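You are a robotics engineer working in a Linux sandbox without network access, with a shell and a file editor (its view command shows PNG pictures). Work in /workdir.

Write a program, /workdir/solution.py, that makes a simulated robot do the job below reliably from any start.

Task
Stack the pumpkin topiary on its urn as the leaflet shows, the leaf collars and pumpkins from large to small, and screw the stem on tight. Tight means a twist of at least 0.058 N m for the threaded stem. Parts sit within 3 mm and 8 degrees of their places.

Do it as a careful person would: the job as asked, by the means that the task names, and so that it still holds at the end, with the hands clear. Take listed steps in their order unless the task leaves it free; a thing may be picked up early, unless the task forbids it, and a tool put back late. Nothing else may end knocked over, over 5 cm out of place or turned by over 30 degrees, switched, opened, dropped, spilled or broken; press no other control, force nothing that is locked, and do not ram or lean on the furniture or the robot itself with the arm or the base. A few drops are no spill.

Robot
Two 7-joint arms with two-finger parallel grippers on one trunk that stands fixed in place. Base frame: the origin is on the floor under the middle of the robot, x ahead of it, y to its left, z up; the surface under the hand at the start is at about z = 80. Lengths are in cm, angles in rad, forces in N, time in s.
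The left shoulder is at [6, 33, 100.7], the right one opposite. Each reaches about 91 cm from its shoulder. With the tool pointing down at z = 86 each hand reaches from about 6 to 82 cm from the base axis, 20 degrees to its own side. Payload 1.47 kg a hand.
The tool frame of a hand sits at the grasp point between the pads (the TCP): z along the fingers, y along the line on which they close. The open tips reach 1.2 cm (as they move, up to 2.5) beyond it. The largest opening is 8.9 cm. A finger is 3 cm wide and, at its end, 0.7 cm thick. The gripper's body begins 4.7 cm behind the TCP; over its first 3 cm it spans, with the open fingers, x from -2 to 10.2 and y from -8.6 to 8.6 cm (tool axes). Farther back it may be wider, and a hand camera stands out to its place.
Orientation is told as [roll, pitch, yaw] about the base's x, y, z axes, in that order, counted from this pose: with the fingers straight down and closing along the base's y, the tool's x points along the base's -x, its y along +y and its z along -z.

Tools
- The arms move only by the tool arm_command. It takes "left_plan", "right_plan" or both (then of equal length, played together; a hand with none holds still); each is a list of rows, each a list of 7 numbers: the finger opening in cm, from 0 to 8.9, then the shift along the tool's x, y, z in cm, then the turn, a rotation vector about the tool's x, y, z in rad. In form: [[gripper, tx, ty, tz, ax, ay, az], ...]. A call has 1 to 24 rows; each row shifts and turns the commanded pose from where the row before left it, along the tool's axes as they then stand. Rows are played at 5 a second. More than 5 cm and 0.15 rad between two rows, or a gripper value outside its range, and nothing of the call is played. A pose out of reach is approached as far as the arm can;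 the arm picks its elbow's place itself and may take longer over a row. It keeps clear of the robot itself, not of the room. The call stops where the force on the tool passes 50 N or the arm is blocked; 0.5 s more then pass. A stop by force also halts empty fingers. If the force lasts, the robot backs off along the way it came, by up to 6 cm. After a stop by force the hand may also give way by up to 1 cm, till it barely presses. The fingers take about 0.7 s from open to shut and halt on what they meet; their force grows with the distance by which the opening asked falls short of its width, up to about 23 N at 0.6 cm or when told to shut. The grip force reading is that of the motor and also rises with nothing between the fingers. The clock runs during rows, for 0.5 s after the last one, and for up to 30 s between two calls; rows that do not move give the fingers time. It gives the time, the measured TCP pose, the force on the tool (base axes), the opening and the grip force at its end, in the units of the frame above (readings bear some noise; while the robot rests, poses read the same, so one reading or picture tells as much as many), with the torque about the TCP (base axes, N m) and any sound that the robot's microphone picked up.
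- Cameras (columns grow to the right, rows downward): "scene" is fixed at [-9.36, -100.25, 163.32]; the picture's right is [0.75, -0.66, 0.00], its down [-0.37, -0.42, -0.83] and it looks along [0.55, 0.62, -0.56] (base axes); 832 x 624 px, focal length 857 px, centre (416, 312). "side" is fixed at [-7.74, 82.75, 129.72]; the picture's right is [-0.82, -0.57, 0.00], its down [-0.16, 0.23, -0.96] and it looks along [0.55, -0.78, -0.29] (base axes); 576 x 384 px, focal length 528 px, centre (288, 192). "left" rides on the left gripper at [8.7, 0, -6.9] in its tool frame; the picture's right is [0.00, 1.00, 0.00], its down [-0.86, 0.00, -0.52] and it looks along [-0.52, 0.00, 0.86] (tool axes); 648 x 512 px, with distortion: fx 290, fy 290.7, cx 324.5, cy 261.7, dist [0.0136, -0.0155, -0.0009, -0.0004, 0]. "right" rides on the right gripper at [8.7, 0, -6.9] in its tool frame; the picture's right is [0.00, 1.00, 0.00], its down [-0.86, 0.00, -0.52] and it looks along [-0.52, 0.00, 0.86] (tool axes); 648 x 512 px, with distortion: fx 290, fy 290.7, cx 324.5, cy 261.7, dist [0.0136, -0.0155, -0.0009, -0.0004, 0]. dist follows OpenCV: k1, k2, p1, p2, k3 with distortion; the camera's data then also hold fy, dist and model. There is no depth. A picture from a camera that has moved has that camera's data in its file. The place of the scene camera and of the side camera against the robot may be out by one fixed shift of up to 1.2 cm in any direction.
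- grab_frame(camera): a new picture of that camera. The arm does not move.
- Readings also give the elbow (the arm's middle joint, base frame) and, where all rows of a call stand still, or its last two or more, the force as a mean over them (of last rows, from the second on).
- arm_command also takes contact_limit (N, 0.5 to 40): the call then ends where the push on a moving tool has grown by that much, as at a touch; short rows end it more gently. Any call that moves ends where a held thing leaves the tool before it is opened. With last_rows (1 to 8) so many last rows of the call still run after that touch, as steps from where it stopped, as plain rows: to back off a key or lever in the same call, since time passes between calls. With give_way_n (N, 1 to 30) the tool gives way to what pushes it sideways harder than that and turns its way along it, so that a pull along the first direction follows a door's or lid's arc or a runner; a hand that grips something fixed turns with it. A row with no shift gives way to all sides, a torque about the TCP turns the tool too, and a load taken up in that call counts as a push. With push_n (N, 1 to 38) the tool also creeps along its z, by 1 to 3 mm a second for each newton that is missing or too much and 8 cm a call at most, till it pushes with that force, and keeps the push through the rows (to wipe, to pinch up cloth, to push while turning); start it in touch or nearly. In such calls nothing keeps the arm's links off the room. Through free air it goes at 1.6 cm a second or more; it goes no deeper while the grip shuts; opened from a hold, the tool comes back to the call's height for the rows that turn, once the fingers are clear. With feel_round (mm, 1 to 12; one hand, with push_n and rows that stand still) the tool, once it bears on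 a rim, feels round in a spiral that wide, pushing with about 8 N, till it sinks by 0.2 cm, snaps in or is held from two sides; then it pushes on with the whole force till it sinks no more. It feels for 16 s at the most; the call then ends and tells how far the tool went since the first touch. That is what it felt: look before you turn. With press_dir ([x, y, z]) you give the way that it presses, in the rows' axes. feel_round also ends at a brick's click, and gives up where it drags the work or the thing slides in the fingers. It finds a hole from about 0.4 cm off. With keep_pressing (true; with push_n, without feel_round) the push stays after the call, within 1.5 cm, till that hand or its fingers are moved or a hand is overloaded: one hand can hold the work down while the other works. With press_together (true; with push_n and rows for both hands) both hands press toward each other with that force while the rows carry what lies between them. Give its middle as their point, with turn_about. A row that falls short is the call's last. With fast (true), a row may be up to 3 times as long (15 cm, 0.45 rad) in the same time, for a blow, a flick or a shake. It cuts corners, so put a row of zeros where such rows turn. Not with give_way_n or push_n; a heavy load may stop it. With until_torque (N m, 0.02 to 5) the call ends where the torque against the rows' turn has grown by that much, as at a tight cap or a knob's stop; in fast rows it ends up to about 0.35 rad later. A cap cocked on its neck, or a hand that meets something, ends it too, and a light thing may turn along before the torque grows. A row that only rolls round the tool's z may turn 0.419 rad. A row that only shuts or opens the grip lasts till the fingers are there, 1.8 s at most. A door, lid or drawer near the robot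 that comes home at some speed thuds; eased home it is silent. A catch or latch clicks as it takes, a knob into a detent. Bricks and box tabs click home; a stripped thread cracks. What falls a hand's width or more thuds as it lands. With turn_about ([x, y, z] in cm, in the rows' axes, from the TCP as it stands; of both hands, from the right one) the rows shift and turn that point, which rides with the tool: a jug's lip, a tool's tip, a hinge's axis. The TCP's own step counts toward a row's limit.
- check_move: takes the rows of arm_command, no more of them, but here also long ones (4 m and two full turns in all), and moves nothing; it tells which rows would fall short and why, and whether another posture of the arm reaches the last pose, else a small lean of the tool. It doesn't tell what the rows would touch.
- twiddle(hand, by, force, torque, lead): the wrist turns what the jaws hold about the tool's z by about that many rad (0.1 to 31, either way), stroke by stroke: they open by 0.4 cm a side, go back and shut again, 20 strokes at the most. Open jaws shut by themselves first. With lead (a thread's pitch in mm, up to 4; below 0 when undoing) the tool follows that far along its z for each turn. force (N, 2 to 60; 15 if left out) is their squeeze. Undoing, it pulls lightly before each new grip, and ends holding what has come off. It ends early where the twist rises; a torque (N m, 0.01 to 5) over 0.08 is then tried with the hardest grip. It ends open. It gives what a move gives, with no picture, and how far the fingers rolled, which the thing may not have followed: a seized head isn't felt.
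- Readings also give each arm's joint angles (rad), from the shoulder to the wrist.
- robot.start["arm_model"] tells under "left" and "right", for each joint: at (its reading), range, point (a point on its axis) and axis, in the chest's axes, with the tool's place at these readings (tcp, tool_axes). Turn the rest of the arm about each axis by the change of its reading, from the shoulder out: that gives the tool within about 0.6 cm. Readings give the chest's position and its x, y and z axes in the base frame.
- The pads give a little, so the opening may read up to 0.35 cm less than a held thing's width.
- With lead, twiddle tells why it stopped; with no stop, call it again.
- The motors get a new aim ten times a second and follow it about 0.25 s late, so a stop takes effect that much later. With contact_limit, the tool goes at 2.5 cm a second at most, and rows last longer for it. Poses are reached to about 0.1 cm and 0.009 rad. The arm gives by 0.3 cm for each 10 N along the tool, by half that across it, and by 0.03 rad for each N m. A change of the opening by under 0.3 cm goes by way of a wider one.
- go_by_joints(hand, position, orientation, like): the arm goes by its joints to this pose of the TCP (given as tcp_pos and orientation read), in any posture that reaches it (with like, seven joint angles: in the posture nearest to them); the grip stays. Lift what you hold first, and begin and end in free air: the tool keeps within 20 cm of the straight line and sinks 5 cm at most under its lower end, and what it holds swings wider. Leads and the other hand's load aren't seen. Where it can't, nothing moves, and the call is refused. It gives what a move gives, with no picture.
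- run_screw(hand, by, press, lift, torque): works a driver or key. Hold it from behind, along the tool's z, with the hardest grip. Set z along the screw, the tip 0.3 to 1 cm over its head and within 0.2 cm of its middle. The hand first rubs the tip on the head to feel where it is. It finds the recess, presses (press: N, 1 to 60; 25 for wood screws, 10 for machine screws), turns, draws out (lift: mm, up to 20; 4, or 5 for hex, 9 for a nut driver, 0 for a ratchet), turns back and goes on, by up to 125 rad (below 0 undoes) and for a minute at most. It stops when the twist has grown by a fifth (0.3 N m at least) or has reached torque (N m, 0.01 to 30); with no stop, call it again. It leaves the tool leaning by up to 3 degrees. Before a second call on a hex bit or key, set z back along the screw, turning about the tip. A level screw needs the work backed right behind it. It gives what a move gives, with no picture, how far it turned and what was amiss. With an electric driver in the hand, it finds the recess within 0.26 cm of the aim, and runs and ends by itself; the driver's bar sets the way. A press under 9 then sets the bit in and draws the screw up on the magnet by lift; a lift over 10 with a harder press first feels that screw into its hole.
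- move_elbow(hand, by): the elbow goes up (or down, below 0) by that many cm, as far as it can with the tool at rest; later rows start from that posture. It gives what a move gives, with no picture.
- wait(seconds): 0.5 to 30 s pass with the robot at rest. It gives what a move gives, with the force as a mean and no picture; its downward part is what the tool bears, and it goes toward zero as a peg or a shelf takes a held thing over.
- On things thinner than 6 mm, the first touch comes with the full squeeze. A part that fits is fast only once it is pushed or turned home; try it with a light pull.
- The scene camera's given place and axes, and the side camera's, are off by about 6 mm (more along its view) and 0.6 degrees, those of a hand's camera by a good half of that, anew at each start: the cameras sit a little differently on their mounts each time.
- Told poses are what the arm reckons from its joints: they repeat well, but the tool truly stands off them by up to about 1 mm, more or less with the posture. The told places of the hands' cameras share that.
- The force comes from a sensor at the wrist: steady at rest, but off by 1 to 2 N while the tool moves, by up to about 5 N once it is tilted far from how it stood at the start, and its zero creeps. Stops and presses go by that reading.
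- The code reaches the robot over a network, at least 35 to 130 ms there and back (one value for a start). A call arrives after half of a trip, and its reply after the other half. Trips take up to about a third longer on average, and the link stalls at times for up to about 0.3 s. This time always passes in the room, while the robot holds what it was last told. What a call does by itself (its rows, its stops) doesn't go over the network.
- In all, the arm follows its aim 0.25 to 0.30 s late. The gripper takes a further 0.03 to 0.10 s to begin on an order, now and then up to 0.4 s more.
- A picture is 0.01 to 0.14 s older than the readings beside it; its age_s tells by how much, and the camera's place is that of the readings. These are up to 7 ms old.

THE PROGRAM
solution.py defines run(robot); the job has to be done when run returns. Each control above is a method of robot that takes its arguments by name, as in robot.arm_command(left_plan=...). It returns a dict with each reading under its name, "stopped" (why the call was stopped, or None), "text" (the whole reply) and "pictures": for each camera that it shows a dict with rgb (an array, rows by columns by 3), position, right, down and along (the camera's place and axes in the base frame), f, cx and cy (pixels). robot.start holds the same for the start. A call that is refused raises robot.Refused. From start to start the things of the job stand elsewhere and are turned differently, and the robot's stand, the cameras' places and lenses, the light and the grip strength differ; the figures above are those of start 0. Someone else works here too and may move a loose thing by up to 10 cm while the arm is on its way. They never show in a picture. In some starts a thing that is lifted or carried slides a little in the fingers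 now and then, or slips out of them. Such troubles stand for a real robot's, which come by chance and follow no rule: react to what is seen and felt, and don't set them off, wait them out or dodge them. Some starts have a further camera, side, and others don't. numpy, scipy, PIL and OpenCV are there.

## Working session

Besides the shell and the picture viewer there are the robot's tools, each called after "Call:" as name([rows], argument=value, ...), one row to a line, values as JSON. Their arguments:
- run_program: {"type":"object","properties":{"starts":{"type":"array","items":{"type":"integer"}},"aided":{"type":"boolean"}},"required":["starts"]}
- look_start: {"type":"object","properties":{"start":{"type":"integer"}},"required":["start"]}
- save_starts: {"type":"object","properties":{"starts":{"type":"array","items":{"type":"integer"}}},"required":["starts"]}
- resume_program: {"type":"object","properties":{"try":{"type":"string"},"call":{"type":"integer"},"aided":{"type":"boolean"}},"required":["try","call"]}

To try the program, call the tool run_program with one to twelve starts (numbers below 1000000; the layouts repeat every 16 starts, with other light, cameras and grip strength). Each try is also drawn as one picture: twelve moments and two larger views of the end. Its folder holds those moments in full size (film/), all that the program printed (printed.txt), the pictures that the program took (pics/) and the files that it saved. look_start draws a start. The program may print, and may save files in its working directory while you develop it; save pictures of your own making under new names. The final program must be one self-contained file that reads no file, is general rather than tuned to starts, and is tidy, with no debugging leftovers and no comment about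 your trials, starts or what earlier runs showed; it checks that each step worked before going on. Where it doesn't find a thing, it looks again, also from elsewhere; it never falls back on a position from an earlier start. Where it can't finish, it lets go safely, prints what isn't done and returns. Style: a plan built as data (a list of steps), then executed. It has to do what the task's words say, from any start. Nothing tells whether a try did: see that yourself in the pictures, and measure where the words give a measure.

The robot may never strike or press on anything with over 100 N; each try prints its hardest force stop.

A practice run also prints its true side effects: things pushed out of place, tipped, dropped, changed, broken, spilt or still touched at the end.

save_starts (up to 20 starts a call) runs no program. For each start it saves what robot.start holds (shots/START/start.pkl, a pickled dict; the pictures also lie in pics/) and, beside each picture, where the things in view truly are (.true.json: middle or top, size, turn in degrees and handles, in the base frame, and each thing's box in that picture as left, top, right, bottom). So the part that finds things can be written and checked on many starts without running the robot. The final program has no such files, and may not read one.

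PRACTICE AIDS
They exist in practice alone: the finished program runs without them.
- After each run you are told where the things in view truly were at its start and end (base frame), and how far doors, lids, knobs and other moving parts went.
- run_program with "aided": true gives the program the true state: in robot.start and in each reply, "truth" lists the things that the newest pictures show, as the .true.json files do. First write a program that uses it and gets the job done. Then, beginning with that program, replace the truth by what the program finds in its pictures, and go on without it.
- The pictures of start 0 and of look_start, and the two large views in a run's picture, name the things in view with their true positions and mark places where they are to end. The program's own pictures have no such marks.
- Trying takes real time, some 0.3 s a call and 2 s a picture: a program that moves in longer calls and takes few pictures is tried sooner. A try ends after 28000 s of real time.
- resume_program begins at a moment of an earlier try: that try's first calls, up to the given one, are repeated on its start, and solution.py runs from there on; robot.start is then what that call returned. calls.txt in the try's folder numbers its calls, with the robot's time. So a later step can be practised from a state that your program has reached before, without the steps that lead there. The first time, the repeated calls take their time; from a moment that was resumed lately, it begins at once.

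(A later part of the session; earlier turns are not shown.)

View /workdir/dev/m0.png

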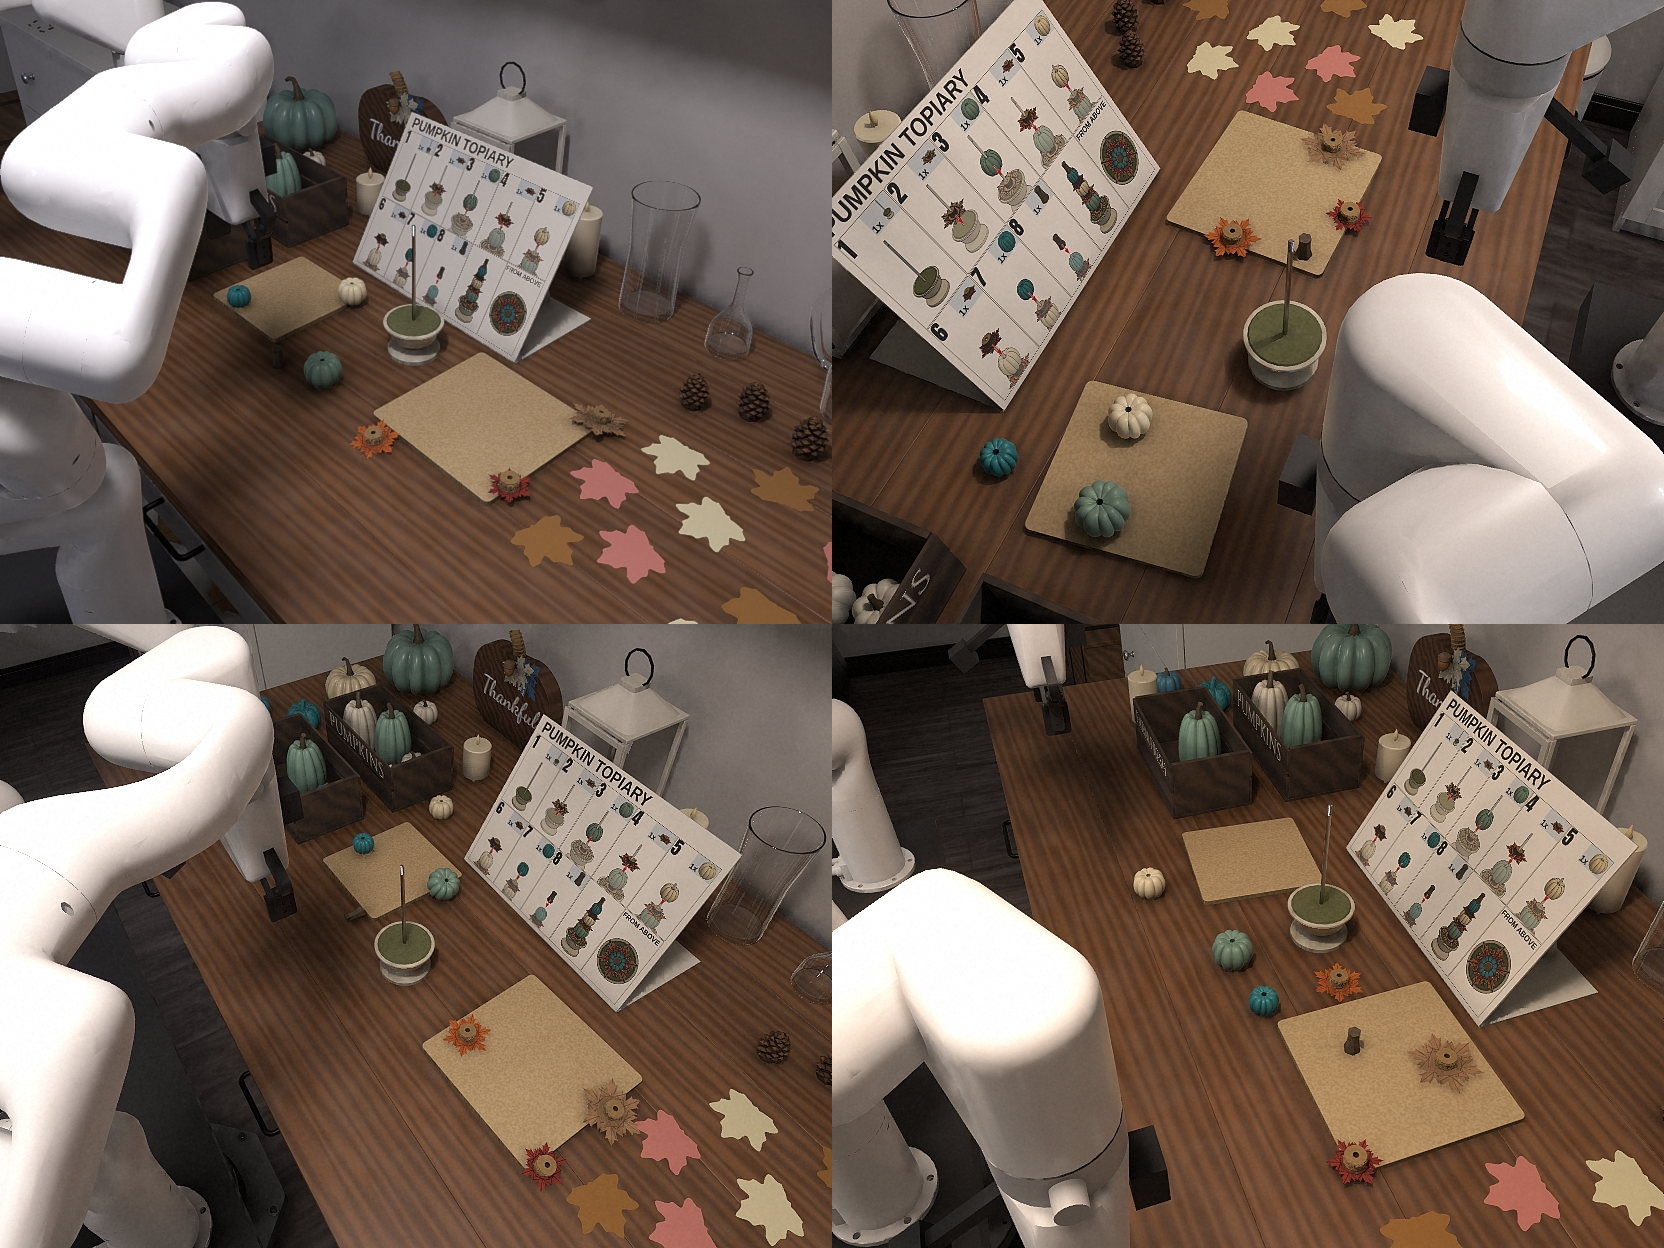

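```bash
cd /workdir; python3 -c "
import cv2,pickle,numpy as np
a=pickle.load(open('shots/1/start.pkl','rb'))['pictures']['scene']['rgb'][...,::-1]
ims=[pickle.load(open(f'shots/{s}/start.pkl','rb'))['pictures']['scene']['rgb'][...,::-1] for s in range(4,16)]
ims=[cv2.resize(i,(520,390),interpolation=cv2.INTER_AREA) for i in ims]
cv2.imwrite('dev/m1.jpg',np.vstack([np.hstack(ims[i*3:i*3+3]) for i in range(4)]),[1,92])
"
```

```text
(no output)
```

View /workdir/dev/m1.jpg

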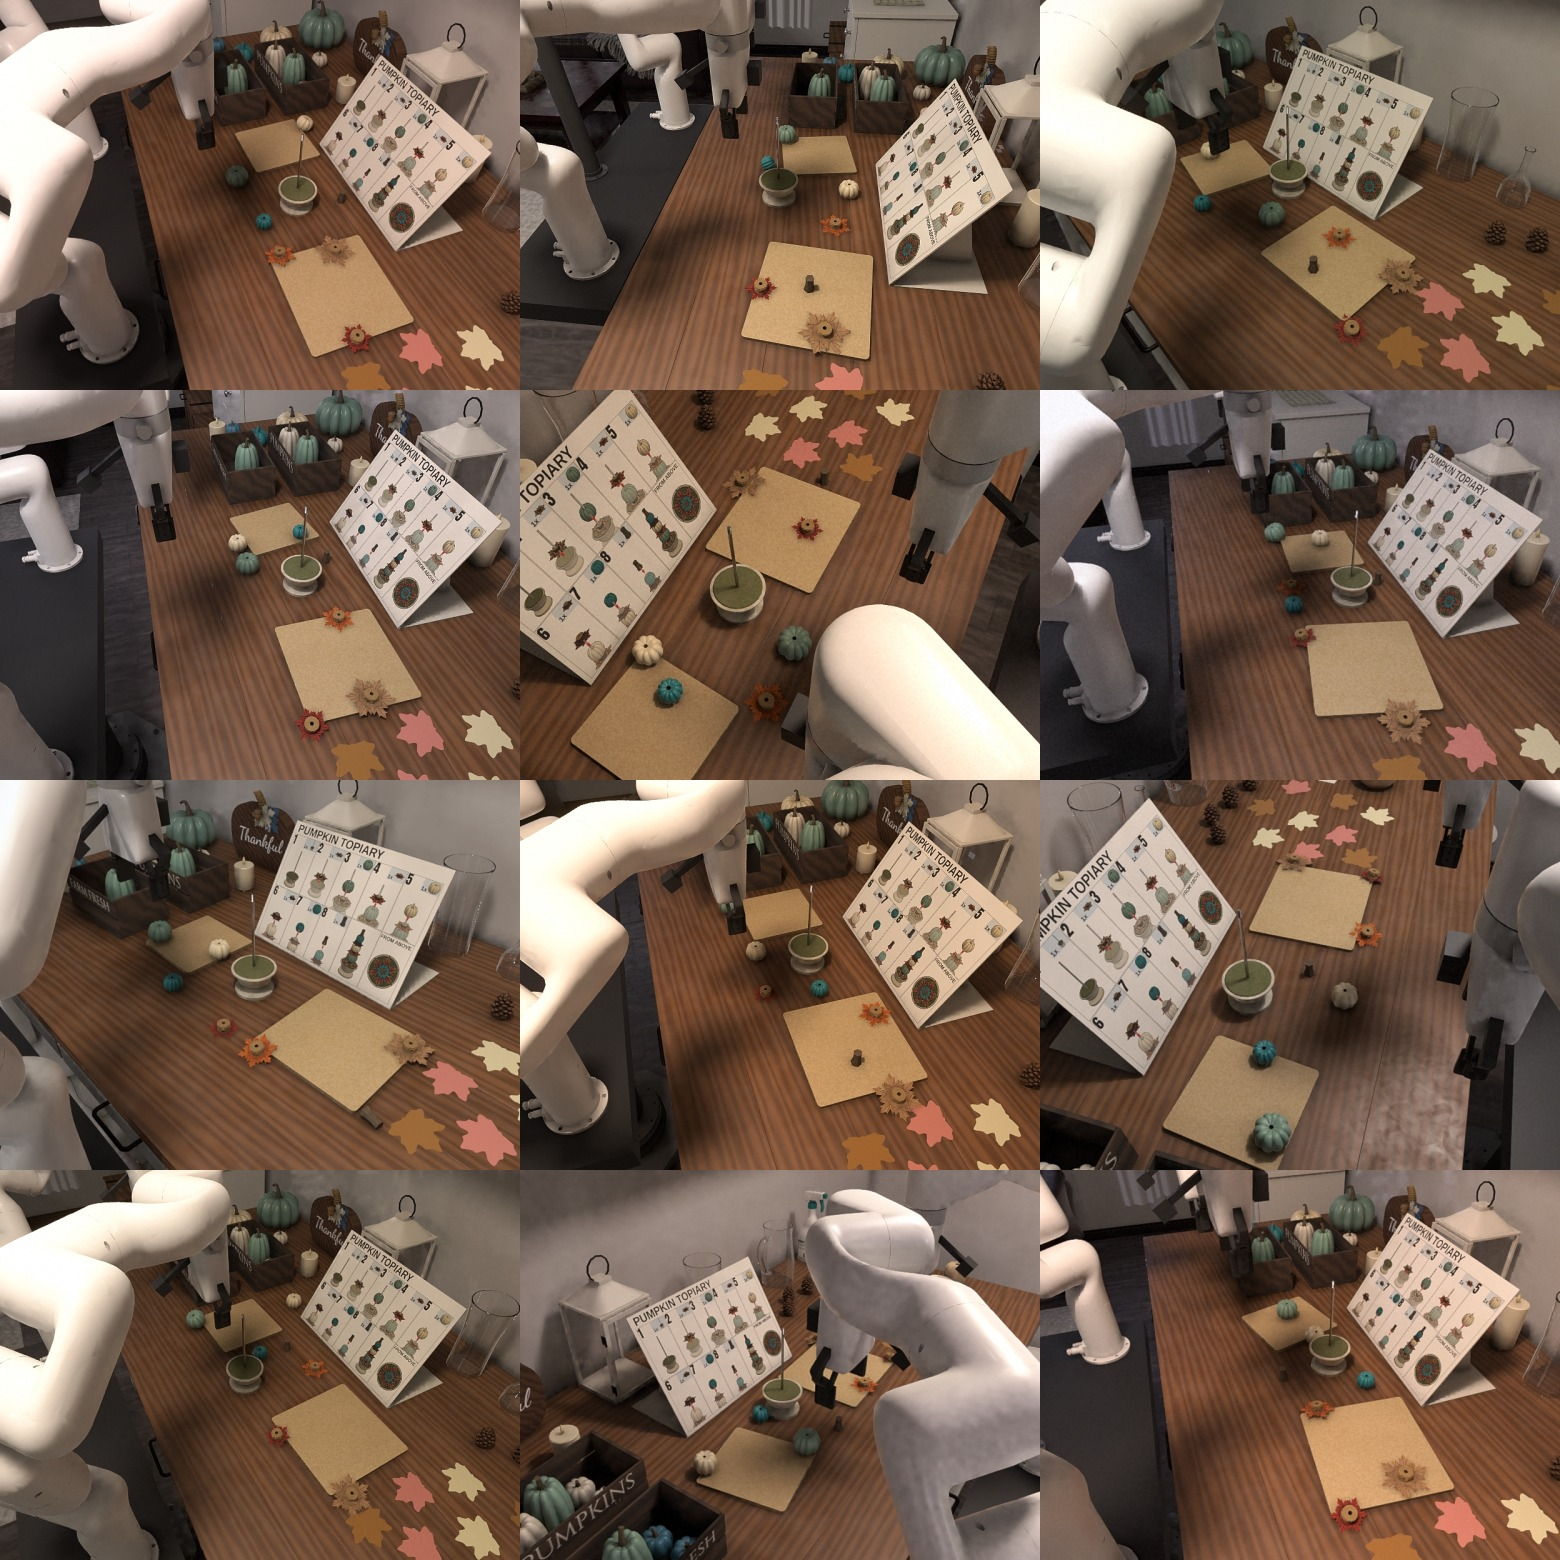

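```bash
cd /workdir; cat > dev/lib0.py <<'E'
import numpy as np, pickle, math, cv2
from scipy.spatial.transform import Rotation as Rot
R0=np.diag([-1.,1.,-1.])
def rv(v): return Rot.from_rotvec(v).as_matrix()
def lg(R): return Rot.from_matrix(R).as_rotvec()
def Rz(a): return rv([0,0,a])
def Ry(a): return rv([0,a,0])
def Rx(a): return rv([a,0,0])
def ori2R(o): return Rot.from_euler('xyz',o).as_matrix()@R0
def R2ori(R): return Rot.from_matrix(R@R0.T).as_euler('xyz')
def toolR(yaw,tilt): return Rz(yaw)@Ry(-tilt)@R0   # tilt>0: fingers point ahead (camera goes under)
class Rig:
    def __init__(s,robot):
        s.r=robot; s.last=robot.start; s.grip={'left':8.9,'right':8.9}; s.log=[]
    def pose(s,h): return np.array(s.last[h+'_tcp_pos']),ori2R(s.last[h+'_orientation'])
    def rows(s,h,p,R,g,step=4.5,ast=0.14):
        p0,Ra=s.pose(h); w=lg(Ra.T@R); n=max(1,int(math.ceil(max(np.linalg.norm(p-p0)/step,np.linalg.norm(w)/ast))))
        out=[]
        for i in range(n):
            Ri=Ra@rv(w*i/n); out.append([g,*(Ri.T@(p-p0)/n),*(w/n)])
        return [[float(x) for x in r] for r in out]
    def go(s,h,p,R,g=None,step=4.5,**kw):
        if g is not None: s.grip[h]=g
        rows=s.rows(h,np.array(p,float),R,s.grip[h],step)
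        while rows:
            s.last=s.r.arm_command(**{h+'_plan':rows[:24]},**kw); rows=rows[24:]
            if s.last['stopped']: print('STOP',s.last['stopped']); break
        q,Q=s.pose(h); print(h,'go',np.round(p,2),'err',np.round(q-p,2),np.round(lg(Q.T@R),3),'t',s.last['time'],'F',s.last[h+'_force'],'pics',list(s.last.get('pictures',{})))
        return s.last
    def snap(s,cam,tag=''):
        d=s.r.grab_frame(camera=cam)
        s.log.append(dict(tag=tag,cam=cam,pic=d['pictures'][cam],state={k:v for k,v in s.last.items() if k not in('pictures','arm_model')},reply={k:v for k,v in d.items() if k!='pictures'}))
        return d
    def save(s,name): pickle.dump(s.log,open(name,'wb'))
CAMP=np.array([8.7,0,-6.9]); CAMA=np.array([-0.517,0,0.856])
def view_pose(target,yaw,tilt,dist):
    R=toolR(yaw,tilt); c=np.array(target)-R@CAMA*dist
    return c-R@CAMP,R
E
cat > solution.py <<'E'
import sys,os; sys.path.insert(0,'/workdir/dev')
from lib0 import *
def run(robot):
    print(os.getcwd(), os.listdir('.'))
    g=Rig(robot)
    print([m for m in dir(robot) if not m.startswith('_')])
    g.go('left',[35,25,115],toolR(0,0))
    print(g.last['text'])
    d=g.snap('right','start'); print(d.keys()); print(d['text'])
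    g.go('right',[50,-16,112],toolR(0,0.3))
    g.go('right',[72,-16,110],toolR(0,0.3)); g.snap('right','leaflet')
    g.go('right',[72,-26,110],toolR(0,0.3)); g.snap('right','leaflet')
    g.go('right',[72,-6,110],toolR(0,0.3)); g.snap('right','leaflet')
    g.go('right',[65.2,-15.4,108],toolR(0,0.0)); g.snap('right','rod')
    g.go('right',[50,-15.4,108],toolR(0,0.0))
    g.go('right',[49.2,-12.4,88],toolR(0,0.0)); g.snap('right','big')
    g.go('right',[46.2,-4.4,87],toolR(0,0.0)); g.snap('right','stem')
    g.go('right',[46.2,-4.4,92],toolR(0,0.0))
    g.go('right',[46.5,-28.4,92],toolR(0,0.0))
    g.go('right',[46.5,-28.4,86],toolR(0,0.0)); g.snap('right','collar')
    g.go('right',[46.5,-28.4,95],toolR(0,0.0))
    g.go('right',[73.6,-47.1,95],toolR(0,0.0))
    g.go('right',[73.6,-47.1,86],toolR(0,0.0)); g.snap('right','collarL')
    g.go('right',[73.6,-47.1,95],toolR(0,0.0))
    g.go('right',[45,-30,100],toolR(0,0.0))
    g.go('left',[40,5,90],toolR(-1.2,0.0))
    g.go('right',[50,-15,93],toolR(0,0.0)); g.snap('left','gripper')
    g.snap('scene');g.snap('side')
    g.save('e1.pkl')
E
```

```text
(no output)
```

Call:
run_program(starts=[0], aided=true)

```text
start 0: the program ran to its end; ended at 39 s after 31 calls; force stops 0; side effects: none; picture: runs/002_start0/film.png
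truly, at the start (base frame, cm): topiary urn middle [65.2, -15.4, 91.5], turned -13.0 degrees; leaf collar middle [73.6, -47.1, 81.5], turned -179.0 degrees; large topiary pumpkin middle [49.2, -12.4, 82.2], turned -58.0 degrees; leaf collar middle [46.5, -28.4, 81.0], turned -119.0 degrees; middle-sized topiary pumpkin middle [65.9, 1.8, 82.8], turned 168.0 degrees; leaf collar middle [54.0, -47.7, 81.7], turned 73.0 degrees; small topiary pumpkin middle [50.2, 13.9, 82.5], turned 78.0 degrees; threaded stem middle [46.2, -4.4, 81.7], turned 113.0 degrees; topiary pumpkin board middle [58.4, 10.9, 80.4], turned -88.0 degrees; mini pumpkin middle [51.7, 33.0, 83.6], turned 118.0 degrees; mini pumpkin middle [58.0, 34.5, 83.6], turned -5.0 degrees; topiary collar board middle [61.0, -35.9, 80.4], turned -90.0 degrees
truly, at the end (base frame, cm): topiary urn middle [65.2, -15.4, 91.5], turned -13.0 degrees; leaf collar middle [73.6, -47.1, 81.5], turned -179.0 degrees; large topiary pumpkin middle [49.2, -12.4, 82.2], turned -58.0 degrees; leaf collar middle [46.5, -28.4, 81.0], turned -119.0 degrees; middle-sized topiary pumpkin middle [65.9, 1.8, 82.8], turned 168.0 degrees; leaf collar middle [54.0, -47.7, 81.7], turned 73.0 degrees; small topiary pumpkin middle [50.2, 13.9, 82.5], turned 78.0 degrees; threaded stem middle [46.2, -4.4, 81.7], turned 113.0 degrees; topiary pumpkin board middle [58.4, 10.9, 80.4], turned -88.0 degrees; topiary collar board middle [61.0, -35.9, 80.4], turned -90.0 degrees; middle bench drawer middle [40.7, -14.0, 66.9], slid to 0.0 (shut 0.0, open 36.0); mini pumpkin middle [51.7, 33.0, 83.6], turned 118.0 degrees; topiary leaflet middle [84.1, -8.1, 93.3], turned -90.0 degrees; mini pumpkin middle [58.0, 34.5, 83.6], turned -5.0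 degrees; wooden crate middle [55.0, 41.0, 85.5], turned 0.0 degrees; tall foam gourd middle [57.0, 41.7, 87.5], turned -76.0 degrees
truly, parts that move: lantern door turns from 0 (shut) to 120 (open) degrees: 0 at the start, 0 to 0 on the way, 0 at the end; middle bench drawer slides from 0 (shut) to 360 (open) mm: 0 at the start, 0 to 0 on the way, 0 at the end
-0.161, 1.693, -2.679]
left_elbow: [-1.9, 42.1, 127.9]
right_tcp_pos: [35.34, -16.92, 111.81]
right_orientation: [0.0, 0.0, 0.0]
right_force: [-0.2, 0.1, 0.1]
right_wrist_torque: [-0.02, -0.02, -0.02]
right_finger_gap: 8.89
right_grip_force: 0.1
right_joint angles: [1.08, -0.525, -0.408, 2.047, -0.201, 1.583, -2.421]
right_elbow: [2.9, -43.31, 128.51]
left joints allow a turn about the tool's z of: [1.745, -6.283]
chest position: [-0.0, 0.0, 100.69]
chest axes: [[1.0, 0.0001, 0.0], [-0.0001, 1.0, 0.0], [0.0, 0.0, 1.0]]
dict_keys(['stopped', 'text', 'taken', 'truth', 'pictures'])
taken
right go [ 50 -16 112] err [-0.04 -0.04 -0.01] [ 0.001 -0.003  0.002] t 3.1 F [0.0, -0.3, 0.7] pics []
right go [ 72 -16 110] err [0.   0.02 0.29] [0.    0.005 0.   ] t 5.6 F [-0.3, -0.3, 0.9] pics []
right go [ 72 -26 110] err [-0.02  0.14 -0.2 ] [ 0.003 -0.001 -0.003] t 7.9 F [-0.2, -0.2, 1.2] pics []
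right go [ 72  -6 110] err [-0.13 -0.12 -0.25] [-0.008  0.     0.002] t 9.9 F [-0.1, -0.4, 0.8] pics []
right go [ 65.2 -15.4 108. ] err [0.21 0.   0.12] [ 0.006 -0.003 -0.002] t 12.1 F [0.0, 0.2, 0.0] pics []
right go [ 50.  -15.4 108. ] err [ 0.01 -0.07 -0.07] [ 0.    -0.002 -0.002] t 14.5 F [0.2, 0.2, 0.2] pics []
right go [ 49.2 -12.4  88. ] err [ 0.   -0.11  0.12] [-0.002  0.005  0.007] t 17.0 F [-0.1, 0.2, 0.1] pics []
right go [46.2 -4.4 87. ] err [ 0.11  0.02 -0.02] [-0.002  0.004 -0.002] t 18.2 F [0.2, 0.0, 0.3] pics []
right go [46.2 -4.4 92. ] err [-0.11 -0.03 -0.05] [ 0.002 -0.007 -0.   ] t 19.5 F [0.1, 0.1, 0.1] pics []
right go [ 46.5 -28.4  92. ] err [0.06 0.11 0.04] [-0.004  0.002 -0.   ] t 22.2 F [0.1, 0.1, 0.2] pics []
right go [ 46.5 -28.4  86. ] err [ 0.    0.03 -0.03] [ 0.004 -0.002 -0.   ] t 23.3 F [-0.1, 0.2, 0.0] pics []
right go [ 46.5 -28.4  95. ] err [-0.04  0.    0.01] [-0.002  0.002 -0.002] t 24.7 F [-0.1, 0.1, -0.1] pics []
right go [ 73.6 -47.1  95. ] err [ 0.03  0.1  -0.11] [ 0.002  0.    -0.002] t 28.3 F [0.1, 0.0, -0.2] pics []
right go [ 73.6 -47.1  86. ] err [ 0.02 -0.09  0.12] [-0.     0.002 -0.004] t 29.4 F [0.1, 0.0, 0.7] pics []
right go [ 73.6 -47.1  95. ] err [-0.11 -0.12 -0.11] [ 0.002 -0.002  0.007] t 31.5 F [-0.1, 0.0, 0.0] pics []
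right go [ 45 -30 100] err [0.12 0.15 0.06] [-0.002  0.002  0.003] t 34.6 F [-0.1, 0.0, 0.2] pics []
left go [40  5 90] err [-0.02 -0.12  0.09] [-0.002 -0.005  0.003] t 37.1 F [-0.1, -0.4, 0.2] pics []
right go [ 50 -15  93] err [ 0.04  0.05 -0.06] [-0.007 -0.005 -0.003] t 38.6 F [0.0, -0.1, 0.2] pics []
```

```bash
cd /workdir; ls -R runs/002_start0 | head -60; head -30 runs/002_start0/printed.txt; cat runs/002_start0/calls.txt | head -5
```

```text
runs/002_start0:
calls.txt
e1.pkl
film
film.png
pics
printed.txt
solution.py

runs/002_start0/film:
00_0s.png
01_6s.png
02_6s.png
03_12s.png
04_18s.png
05_23s.png
06_23s.png
07_28s.png
08_35s.png
09_39s.png
10_39s.png
11_39s.png

runs/002_start0/pics:
000_left.json
000_left.png
000_right.json
000_right.png
000_scene.json
000_scene.png
000_side.json
000_side.png
002_right.json
002_right.png
006_right.json
006_right.png
008_right.json
008_right.png
010_right.json
010_right.png
013_right.json
013_right.png
016_right.json
016_right.png
019_right.json
019_right.png
024_right.json
024_right.png
029_right.json
029_right.png
035_left.json
035_left.png
036_scene.json
036_scene.png
037_side.json
037_side.png
/workdir/runs/002_start0 ['.link', 'solution.py', 'printed.txt', 'pics']
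['Refused', 'start']
left go [ 35  25 115] err [ 0.    0.05 -0.01] [-0.002  0.     0.   ] t 1.5 F [0.1, -0.1, -0.4] pics []
time: 1.5
left_tcp_pos: [35.0, 25.05, 114.99]
left_orientation: [-0.002, 0.0, 0.0]
left_force: [0.1, -0.1, -0.4]
left_wrist_torque: [0.02, 0.01, 0.01]
left_finger_gap: 8.89
left_grip_force: 0.1
left_joint angles: [0.73, -0.586, -0.293, 2.012, -0.161, 1.693, -2.679]
left_elbow: [-1.9, 42.1, 127.9]
right_tcp_pos: [35.34, -16.92, 111.81]
right_orientation: [0.0, 0.0, 0.0]
right_force: [-0.2, 0.1, 0.1]
right_wrist_torque: [-0.02, -0.02, -0.02]
right_finger_gap: 8.89
right_grip_force: 0.1
right_joint angles: [1.08, -0.525, -0.408, 2.047, -0.201, 1.583, -2.421]
right_elbow: [2.9, -43.31, 128.51]
left joints allow a turn about the tool's z of: [1.745, -6.283]
chest position: [-0.0, 0.0, 100.69]
chest axes: [[1.0, 0.0001, 0.0], [-0.0001, 1.0, 0.0], [0.0, 0.0, 1.0]]
dict_keys(['stopped', 'text', 'taken', 'truth', 'pictures'])
taken
right go [ 50 -16 112] err [-0.04 -0.04 -0.01] [ 0.001 -0.003  0.002] t 3.1 F [0.0, -0.3, 0.7] pics []
right go [ 72 -16 110] err [0.   0.02 0.29] [0.    0.005 0.   ] t 5.6 F [-0.3, -0.3, 0.9] pics []
right go [ 72 -26 110] err [-0.02  0.14 -0.2 ] [ 0.003 -0.001 -0.003] t 7.9 F [-0.2, -0.2, 1.2] pics []
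right go [ 72  -6 110] err [-0.13 -0.12 -0.25] [-0.008  0.     0.002] t 9.9 F [-0.1, -0.4, 0.8] pics []
right go [ 65.2 -15.4 108. ] err [0.21 0.   0.12] [ 0.006 -0.003 -0.002] t 12.1 F [0.0, 0.2, 0.0] pics []
1 1.5 s arm_command
2 1.6 s grab_frame
3 3.1 s arm_command
4 5.6 s arm_command
5 5.8 s grab_frame
```

```bash
cd /workdir/runs/002_start0/pics; python3 -c "
import cv2,numpy as np
r=lambda n:cv2.imread(n+'.png')
a=[cv2.rotate(r(n),cv2.ROTATE_180) for n in('006_right','008_right')]
b=[r(n) for n in ('013_right','016_right','019_right','024_right','029_right','035_left')]
cv2.imwrite('/workdir/dev/v.jpg',np.vstack([np.hstack(b[:3]),np.hstack(b[3:])]),[1,93])
cv2.imwrite('/workdir/dev/v2.jpg',cv2.resize(a[0],None,fx=2,fy=2,interpolation=cv2.INTER_CUBIC),[1,93])
"
```

```text
(no output)
```

View /workdir/dev/v.jpg

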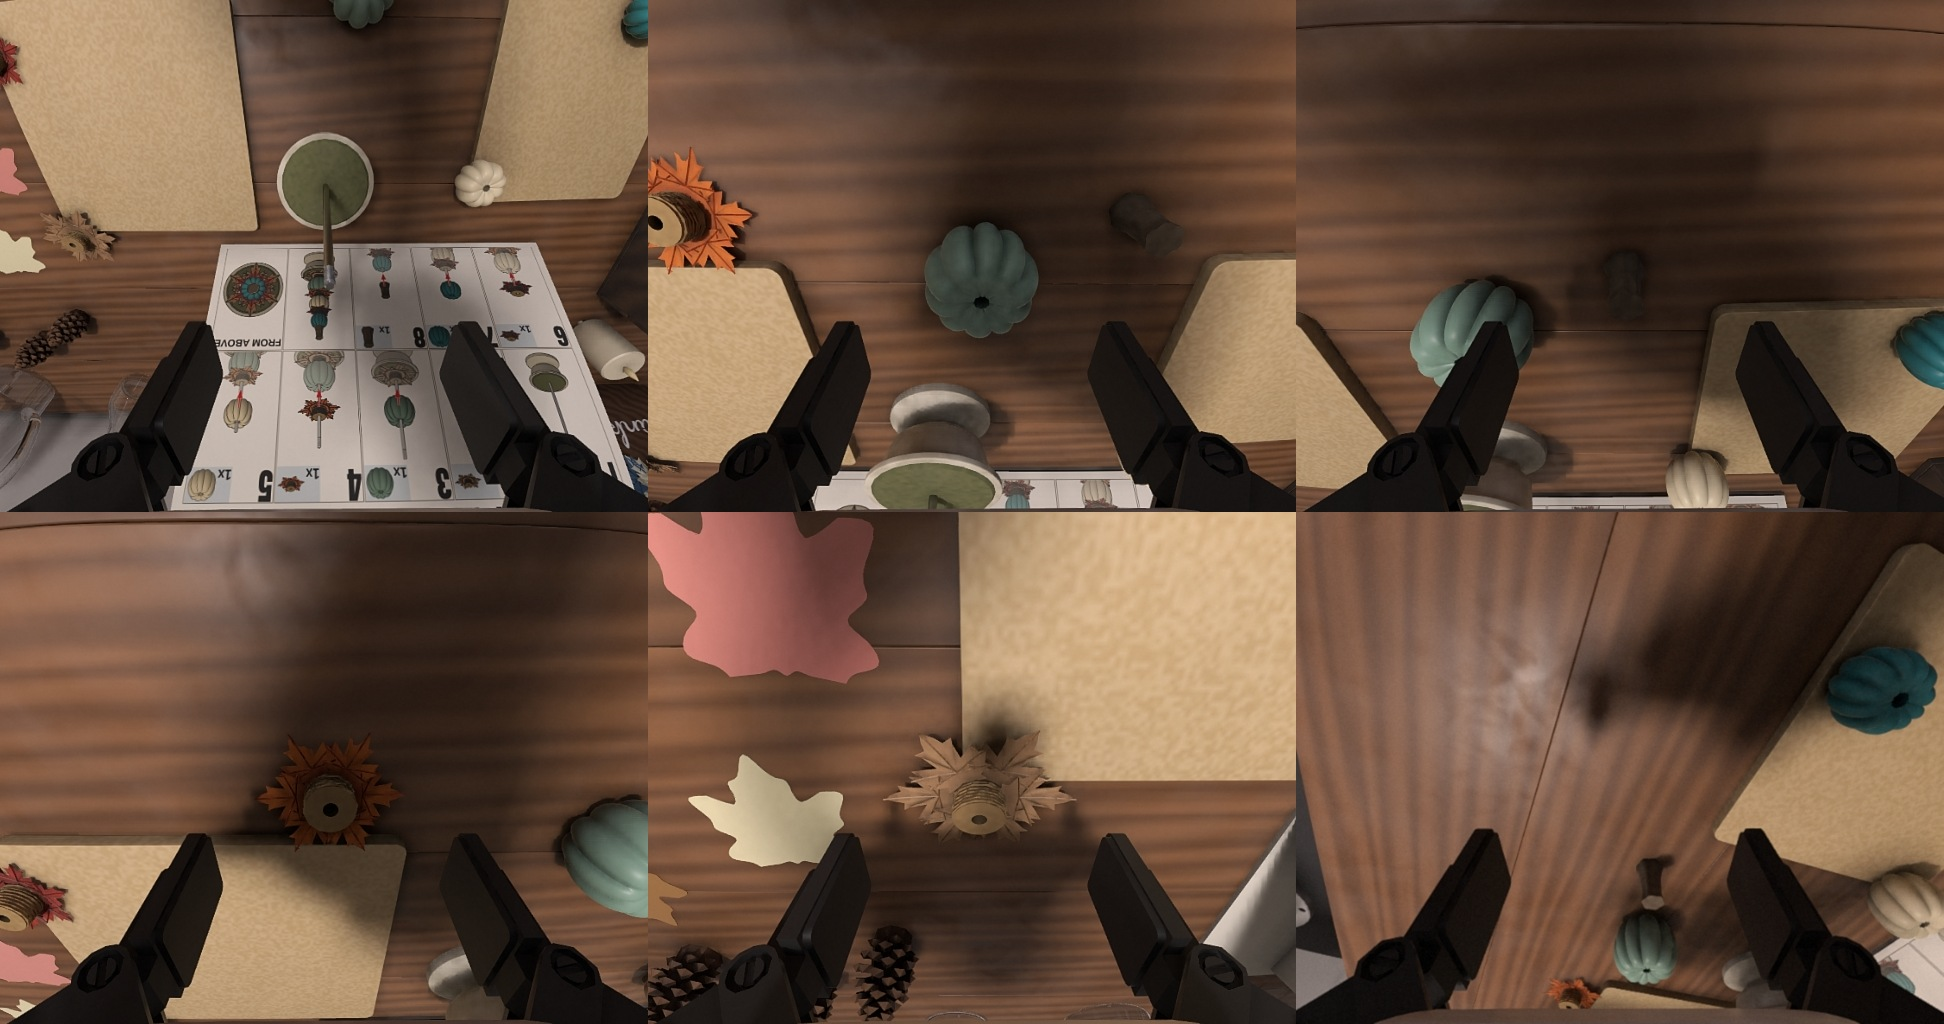

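View /workdir/dev/v2.jpg

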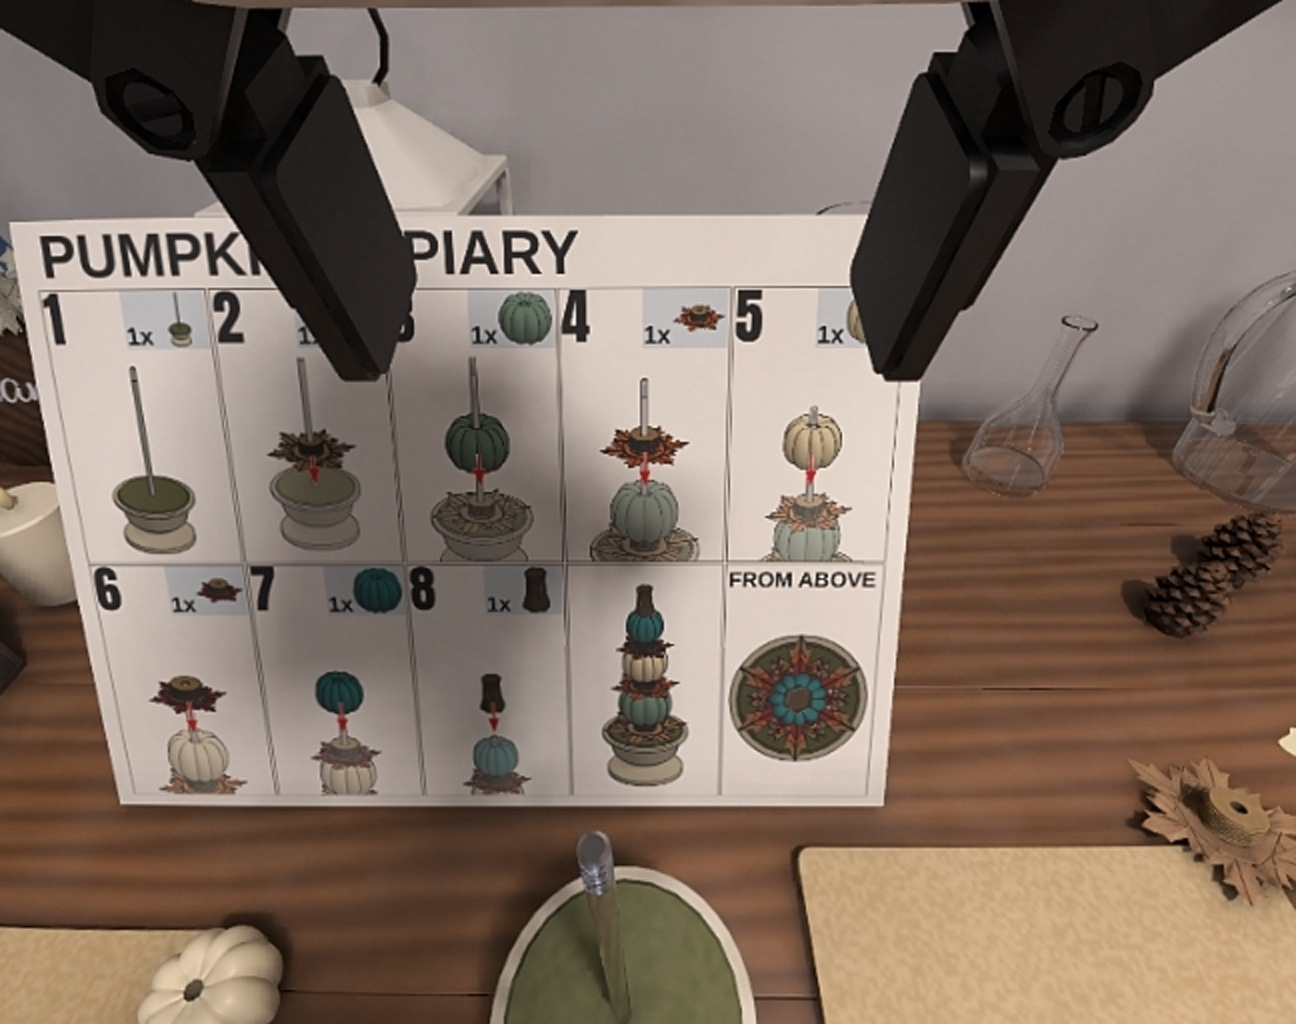

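```bash
cd /workdir
cat > solution.py <<'E'
import sys,os; sys.path.insert(0,'/workdir/dev')
from lib0 import *
def T(robot,name,k=0):
    ts=[t for t in robot.start['truth'] if t['name'].startswith(name)] if isinstance(robot.start['truth'],list) else None
    return ts
def run(robot):
    g=Rig(robot)
    print(type(robot.start['truth']), str(robot.start['truth'])[:300])
    # start 3
    g.go('left',[35,25,115],toolR(0,0))
    g.go('right',[45,-45,108],toolR(0,0))
    def around(h,c,tag,views,zsafe=95):
        c=np.array(c,float)
        first=True
        for yaw,tilt,back,z in views:
            R=toolR(yaw,tilt); p=c+Rz(yaw)@np.array([-back,0,0]); p[2]=z
            if first:
                q,Q=g.pose(h); g.go(h,[q[0],q[1],max(q[2],zsafe)],Q); g.go(h,[p[0],p[1],max(p[2],zsafe)],R); first=False
            g.go(h,p,R); g.snap(h,tag)
    V=[(0,0,-7,87.5),(0,0,-3,87),(0,0.3,0,87),(0.7,0.3,0,87),(-0.6,0.3,0,87),(0,0.45,2,86.5)]
    around('right',[65.1,-36.1,82.6],'stem',[(0,0,-7,88),(0,0,-3,87),(0,0.3,0,87),(0.7,0.3,0,87),(-0.4,0.3,0,87),(0.3,0.5,0,86.5)])
    around('right',[58.4,-51.1,81.7],'collarS',[(0,0,-7,85),(0,0,-3,85),(0,0.3,0,85.5),(0.7,0.3,0,85.5),(-0.4,0.3,0,85.5),(0,0.5,0,85.5)])
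    around('right',[75.2,-42.2,81.7],'collarL',[(0.3,0.2,-4,86),(0.3,0.3,0,85.5),(0.7,0.3,0,85.5),(0.7,0.5,0,85.5)])
    around('right',[57,-25.2,81.6],'small',[(0,0,-7,87),(0,0,-3,86),(0,0.3,0,86),(0.6,0.3,0,86),(0,0.5,0,85)])
    around('right',[56,-15,82.2],'large',[(0,0,-6,88),(0,0,-3,87),(0,0.3,0,87),(-0.5,0.3,0,87),(-0.2,0.5,2,86)])
    around('right',[48.6,4.1,81.9],'mid',[(0.3,0,-7,87),(0.3,0,-3,86.5),(0.3,0.3,0,86.5),(-0.3,0.3,0,86.5),(0.3,0.5,1,85)])
    around('right',[70.2,-13.7,103.1],'rod',[(0,0,-8,106),(0,0,-4,106),(0,0.4,0,105.5),(0.6,0.4,0,105.5),(0.6,0.8,0,106),(0,0.9,3,100)],zsafe=110)
    g.go('right',[55,-14,93],toolR(0,0.9)); g.snap('right','urn')
    g.go('right',[58,-14,90],toolR(0,0.6)); g.snap('right','urn')
    g.go('right',[48,-14,100],toolR(0,0))
    g.go('left',[48,12,112],toolR(-1.57,1.03)); g.snap('left','gripper')
    g.go('left',[48,2,108],toolR(-1.57,1.03)); g.snap('left','gripper')
    g.go('right',[48,-14,100],toolR(0,0),g=2.8); g.go('right',[48,-14,100],toolR(0,0),g=2.8); g.snap('left','gripper'); g.snap('right','fingers')
    g.go('right',[48,-14,100],toolR(1.57,0),g=2.8); g.snap('left','gripper')
    g.go('right',[48,-14,100],toolR(1.57,0),g=8.9); g.go('right',[48,-14,100],toolR(1.57,0),g=8.9); g.snap('left','gripper')
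    g.snap('scene');g.snap('side')
    g.save('e2.pkl')
E
```

```text
(no output)
```

Call:
run_program(starts=[3], aided=true)

```text
start 3: the program ran to its end; ended at 103 s after 110 calls; force stops 0; side effects: none; picture: runs/003_start3/film.png
truly, at the start (base frame, cm): topiary urn middle [70.2, -13.7, 91.5], turned 180.0 degrees; leaf collar middle [75.2, -42.2, 81.7], turned 111.0 degrees; large topiary pumpkin middle [56.0, -15.0, 82.2], turned -37.0 degrees; leaf collar middle [68.7, -24.1, 80.8], turned -81.0 degrees; middle-sized topiary pumpkin middle [48.6, 4.1, 81.9], turned 161.0 degrees; leaf collar middle [58.4, -51.1, 81.7], turned -168.0 degrees; small topiary pumpkin middle [57.0, -25.2, 81.6], turned -130.0 degrees; threaded stem middle [65.1, -36.1, 82.6], turned -19.0 degrees; topiary pumpkin board middle [66.5, 6.6, 80.4], turned -95.0 degrees; fabric maple leaf middle [61.5, -61.3, 80.0], its own corners [[65.6, -59.9, 80.0], [57.8, -58.9, 80.0], [56.9, -63.3, 80.0], [65.4, -64.4, 80.0]], 100% lying open; mini pumpkin middle [61.7, 28.0, 83.6], turned 118.0 degrees; fabric maple leaf middle [60.9, -80.8, 80.0], its own corners [[65.2, -80.9, 80.0], [58.3, -77.2, 80.0], [55.9, -81.0, 80.0], [63.5, -85.0, 80.0]], 100% lying open
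truly, at the end (base frame, cm): topiary urn middle [70.2, -13.7, 91.5], turned 180.0 degrees; leaf collar middle [75.2, -42.2, 81.7], turned 111.0 degrees; large topiary pumpkin middle [56.0, -15.0, 82.2], turned -37.0 degrees; leaf collar middle [68.7, -24.1, 80.8], turned -81.0 degrees; middle-sized topiary pumpkin middle [48.6, 4.1, 81.9], turned 161.0 degrees; leaf collar middle [58.4, -51.1, 81.7], turned -168.0 degrees; small topiary pumpkin middle [57.0, -25.2, 81.6], turned -130.0 degrees; threaded stem middle [65.1, -36.1, 82.6], turned -19.0 degrees; middle bench drawer middle [50.7, -19.0, 66.9], slid to 0.0 (shut 0.0, open 36.0); topiary pumpkin board middle [66.5, 6.6, 80.4], turned -95.0 degrees; topiary collar board middle [69.0, -40.5, 80.4], turned -90.0 degrees; wooden crate middle [65.0, 36.0, 85.5], turned 0.0 degrees; tall foam gourd middle [67.0, 36.7, 87.5], turned -76.0 degrees
truly, parts that move: middle bench drawer slides from 0 (shut) to 360 (open) mm: 0 at the start, 0 to 0 on the way, 0 at the end; right bench drawer slides from 0 (shut) to 360 (open) mm: 0 at the start, 0 to 0 on the way, 0 at the end; left bench drawer slides from 0 (shut) to 360 (open) mm: 0 at the start, 0 to 0 on the way, 0 at the end; lantern door turns from 0 (shut) to 120 (open) degrees: 0 at the start, 0 to 0 on the way, 0 at the end
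0.04] [-0.003 -0.     0.   ] t 64.9 F [0.2, -0.1, 0.0] pics []
right go [55.29  6.17 87.  ] err [-0.09  0.03 -0.03] [ 0.003 -0.003  0.009] t 66.0 F [0.1, 0.0, 0.3] pics []
right go [51.47  4.99 86.5 ] err [ 0.04  0.04 -0.05] [-0.002  0.004 -0.005] t 67.1 F [0.0, 0.3, 0.0] pics []
right go [48.6  4.1 86.5] err [ 0.03 -0.07  0.  ] [ 0.003 -0.001 -0.002] t 68.4 F [0.0, 0.7, -0.2] pics []
right go [48.6  4.1 86.5] err [ 0.04 -0.17  0.01] [ 0.109 -0.003  0.352] t 69.8 F [0.1, 0.4, 0.0] pics []
right go [47.64  3.8  85.  ] err [0.31 0.09 0.46] [-0.023 -0.062 -0.068] t 71.1 F [0.1, 0.4, -0.3] pics []
right go [ 47.95   3.89 110.  ] err [-0.02  0.04  0.02] [-0.002  0.    -0.002] t 73.2 F [0.3, 0.3, -0.5] pics []
right go [ 78.2 -13.7 110. ] err [-12.26   7.18   0.03] [0.019 0.179 0.095] t 75.2 F [0.1, 0.5, -0.2] pics []
right go [ 78.2 -13.7 106. ] err [-12.12   7.06   3.84] [0.02  0.179 0.097] t 76.1 F [0.3, 0.4, 0.0] pics []
right go [ 74.2 -13.7 106. ] err [-7.94  6.9   3.72] [0.022 0.172 0.097] t 77.0 F [0.0, 0.4, -0.2] pics []
right go [ 70.2 -13.7 105.5] err [-0.06 -0.05 -0.06] [-0.006 -0.    -0.002] t 78.3 F [0.3, 0.1, -0.1] pics []
right go [ 70.2 -13.7 105.5] err [0.01 0.06 0.01] [ 0.     0.001 -0.   ] t 80.1 F [0.1, 0.2, -0.2] pics []
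right go [ 70.2 -13.7 106. ] err [0.04 0.02 0.13] [ 0.004 -0.002  0.006] t 82.2 F [0.4, 0.4, -0.8] pics []
right go [ 67.2 -13.7 100. ] err [-0.01  0.05 -0.05] [-0.002 -0.005 -0.006] t 84.8 F [0.6, 1.1, -0.6] pics []
right go [ 55 -14  93] err [ 0.06 -0.09 -0.13] [-0.004  0.004 -0.004] t 86.5 F [0.7, 1.1, -0.5] pics []
right go [ 58 -14  90] err [-0.07 -0.01  0.  ] [ 0.001 -0.003  0.002] t 87.8 F [0.4, 0.8, -0.2] pics []
right go [ 48 -14 100] err [-0.01  0.02  0.01] [-0.002  0.007  0.005] t 89.5 F [0.2, 0.3, 0.0] pics []
left go [ 48  12 112] err [-2.42  2.36  0.63] [ 0.14  -0.145  0.258] t 93.2 F [-0.1, -0.3, -0.4] pics []
left go [ 48   2 108] err [-2.34 11.86  4.53] [ 0.14  -0.144  0.254] t 94.9 F [0.0, 0.0, -0.2] pics []
right go [ 48 -14 100] err [0.01 0.01 0.  ] [0.    0.004 0.001] t 96.4 F [0.3, 0.3, 0.0] pics []
right go [ 48 -14 100] err [ 0.01 -0.01 -0.01] [ 0.002 -0.005  0.002] t 97.3 F [0.1, 0.4, -0.1] pics []
right go [ 48 -14 100] err [0.01 0.06 0.03] [-0.     0.002 -0.005] t 100.5 F [0.2, 0.5, 0.0] pics []
right go [ 48 -14 100] err [-0.02 -0.05 -0.05] [-0.    -0.005  0.002] t 102.0 F [0.2, 0.3, 0.2] pics []
right go [ 48 -14 100] err [0.   0.   0.04] [-0.002  0.002  0.002] t 102.9 F [0.2, 0.3, 0.0] pics []
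```

```bash
cd /workdir; cat > dev/crops.py <<'E'
import pickle,sys,numpy as np,cv2
def proj(pic,P):
    P=np.atleast_2d(P)-pic['position']; x=P@pic['right'];y=P@pic['down'];z=P@pic['along']
    x=x/z;y=y/z
    if 'dist' in pic:
        k1,k2,p1,p2,k3=pic['dist'];r2=x*x+y*y;f=1+k1*r2+k2*r2*r2+k3*r2**3
        x,y=x*f+2*p1*x*y+p2*(r2+2*x*x),y*f+p1*(r2+2*y*y)+2*p2*x*y
    return np.c_[pic['f']*x+pic['cx'],pic.get('fy',pic['f'])*y+pic['cy']],z
def crop(pic,c,half,size=300,gain=None):
    uv,z=proj(pic,c); h=half*pic['f']/z[0]; s=size/(2*h)
    M=np.array([[s,0,size/2-s*uv[0,0]],[0,s,size/2-s*uv[0,1]]])
    im=cv2.warpAffine(pic['rgb'],M,(size,size),flags=cv2.INTER_CUBIC).astype(np.float32)
    im=im*(235/np.percentile(im.max(2),98))
    return np.clip(im,0,255).astype(np.uint8)[...,::-1]
def sheet(ims,n):
    ims=list(ims)
    while len(ims)%n: ims.append(np.zeros_like(ims[0]))
    return np.vstack([np.hstack(ims[i:i+n]) for i in range(0,len(ims),n)])
E
python3 -c "
import sys; sys.path.insert(0,'dev')
from crops import *
L=pickle.load(open('runs/003_start3/e2.pkl','rb'))
C=dict(stem=([65.1,-36.1,82.6],2.8),collarS=([58.4,-51.1,81.7],3.8),collarL=([75.2,-42.2,81.7],5.2),small=([57,-25.2,81.6],3),large=([56,-15,82.2],4),mid=([48.6,4.1,81.9],3.6),rod=([70.2,-13.7,102.5],2))
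ims=[crop(e['pic'],*C[e['tag']],size=300) for e in L if e['tag'] in C]
del ims[31:34]
cv2.imwrite('dev/v.jpg',sheet(ims,6),[1,90])
ims=[e['pic']['rgb'][...,::-1] for e in L if e['tag'] in ('urn','gripper')]
cv2.imwrite('dev/v2.jpg',sheet([ims[i] for i in (0,1,3,4,5,6)],3),[1,90])
"
```

```text
(no output)
```

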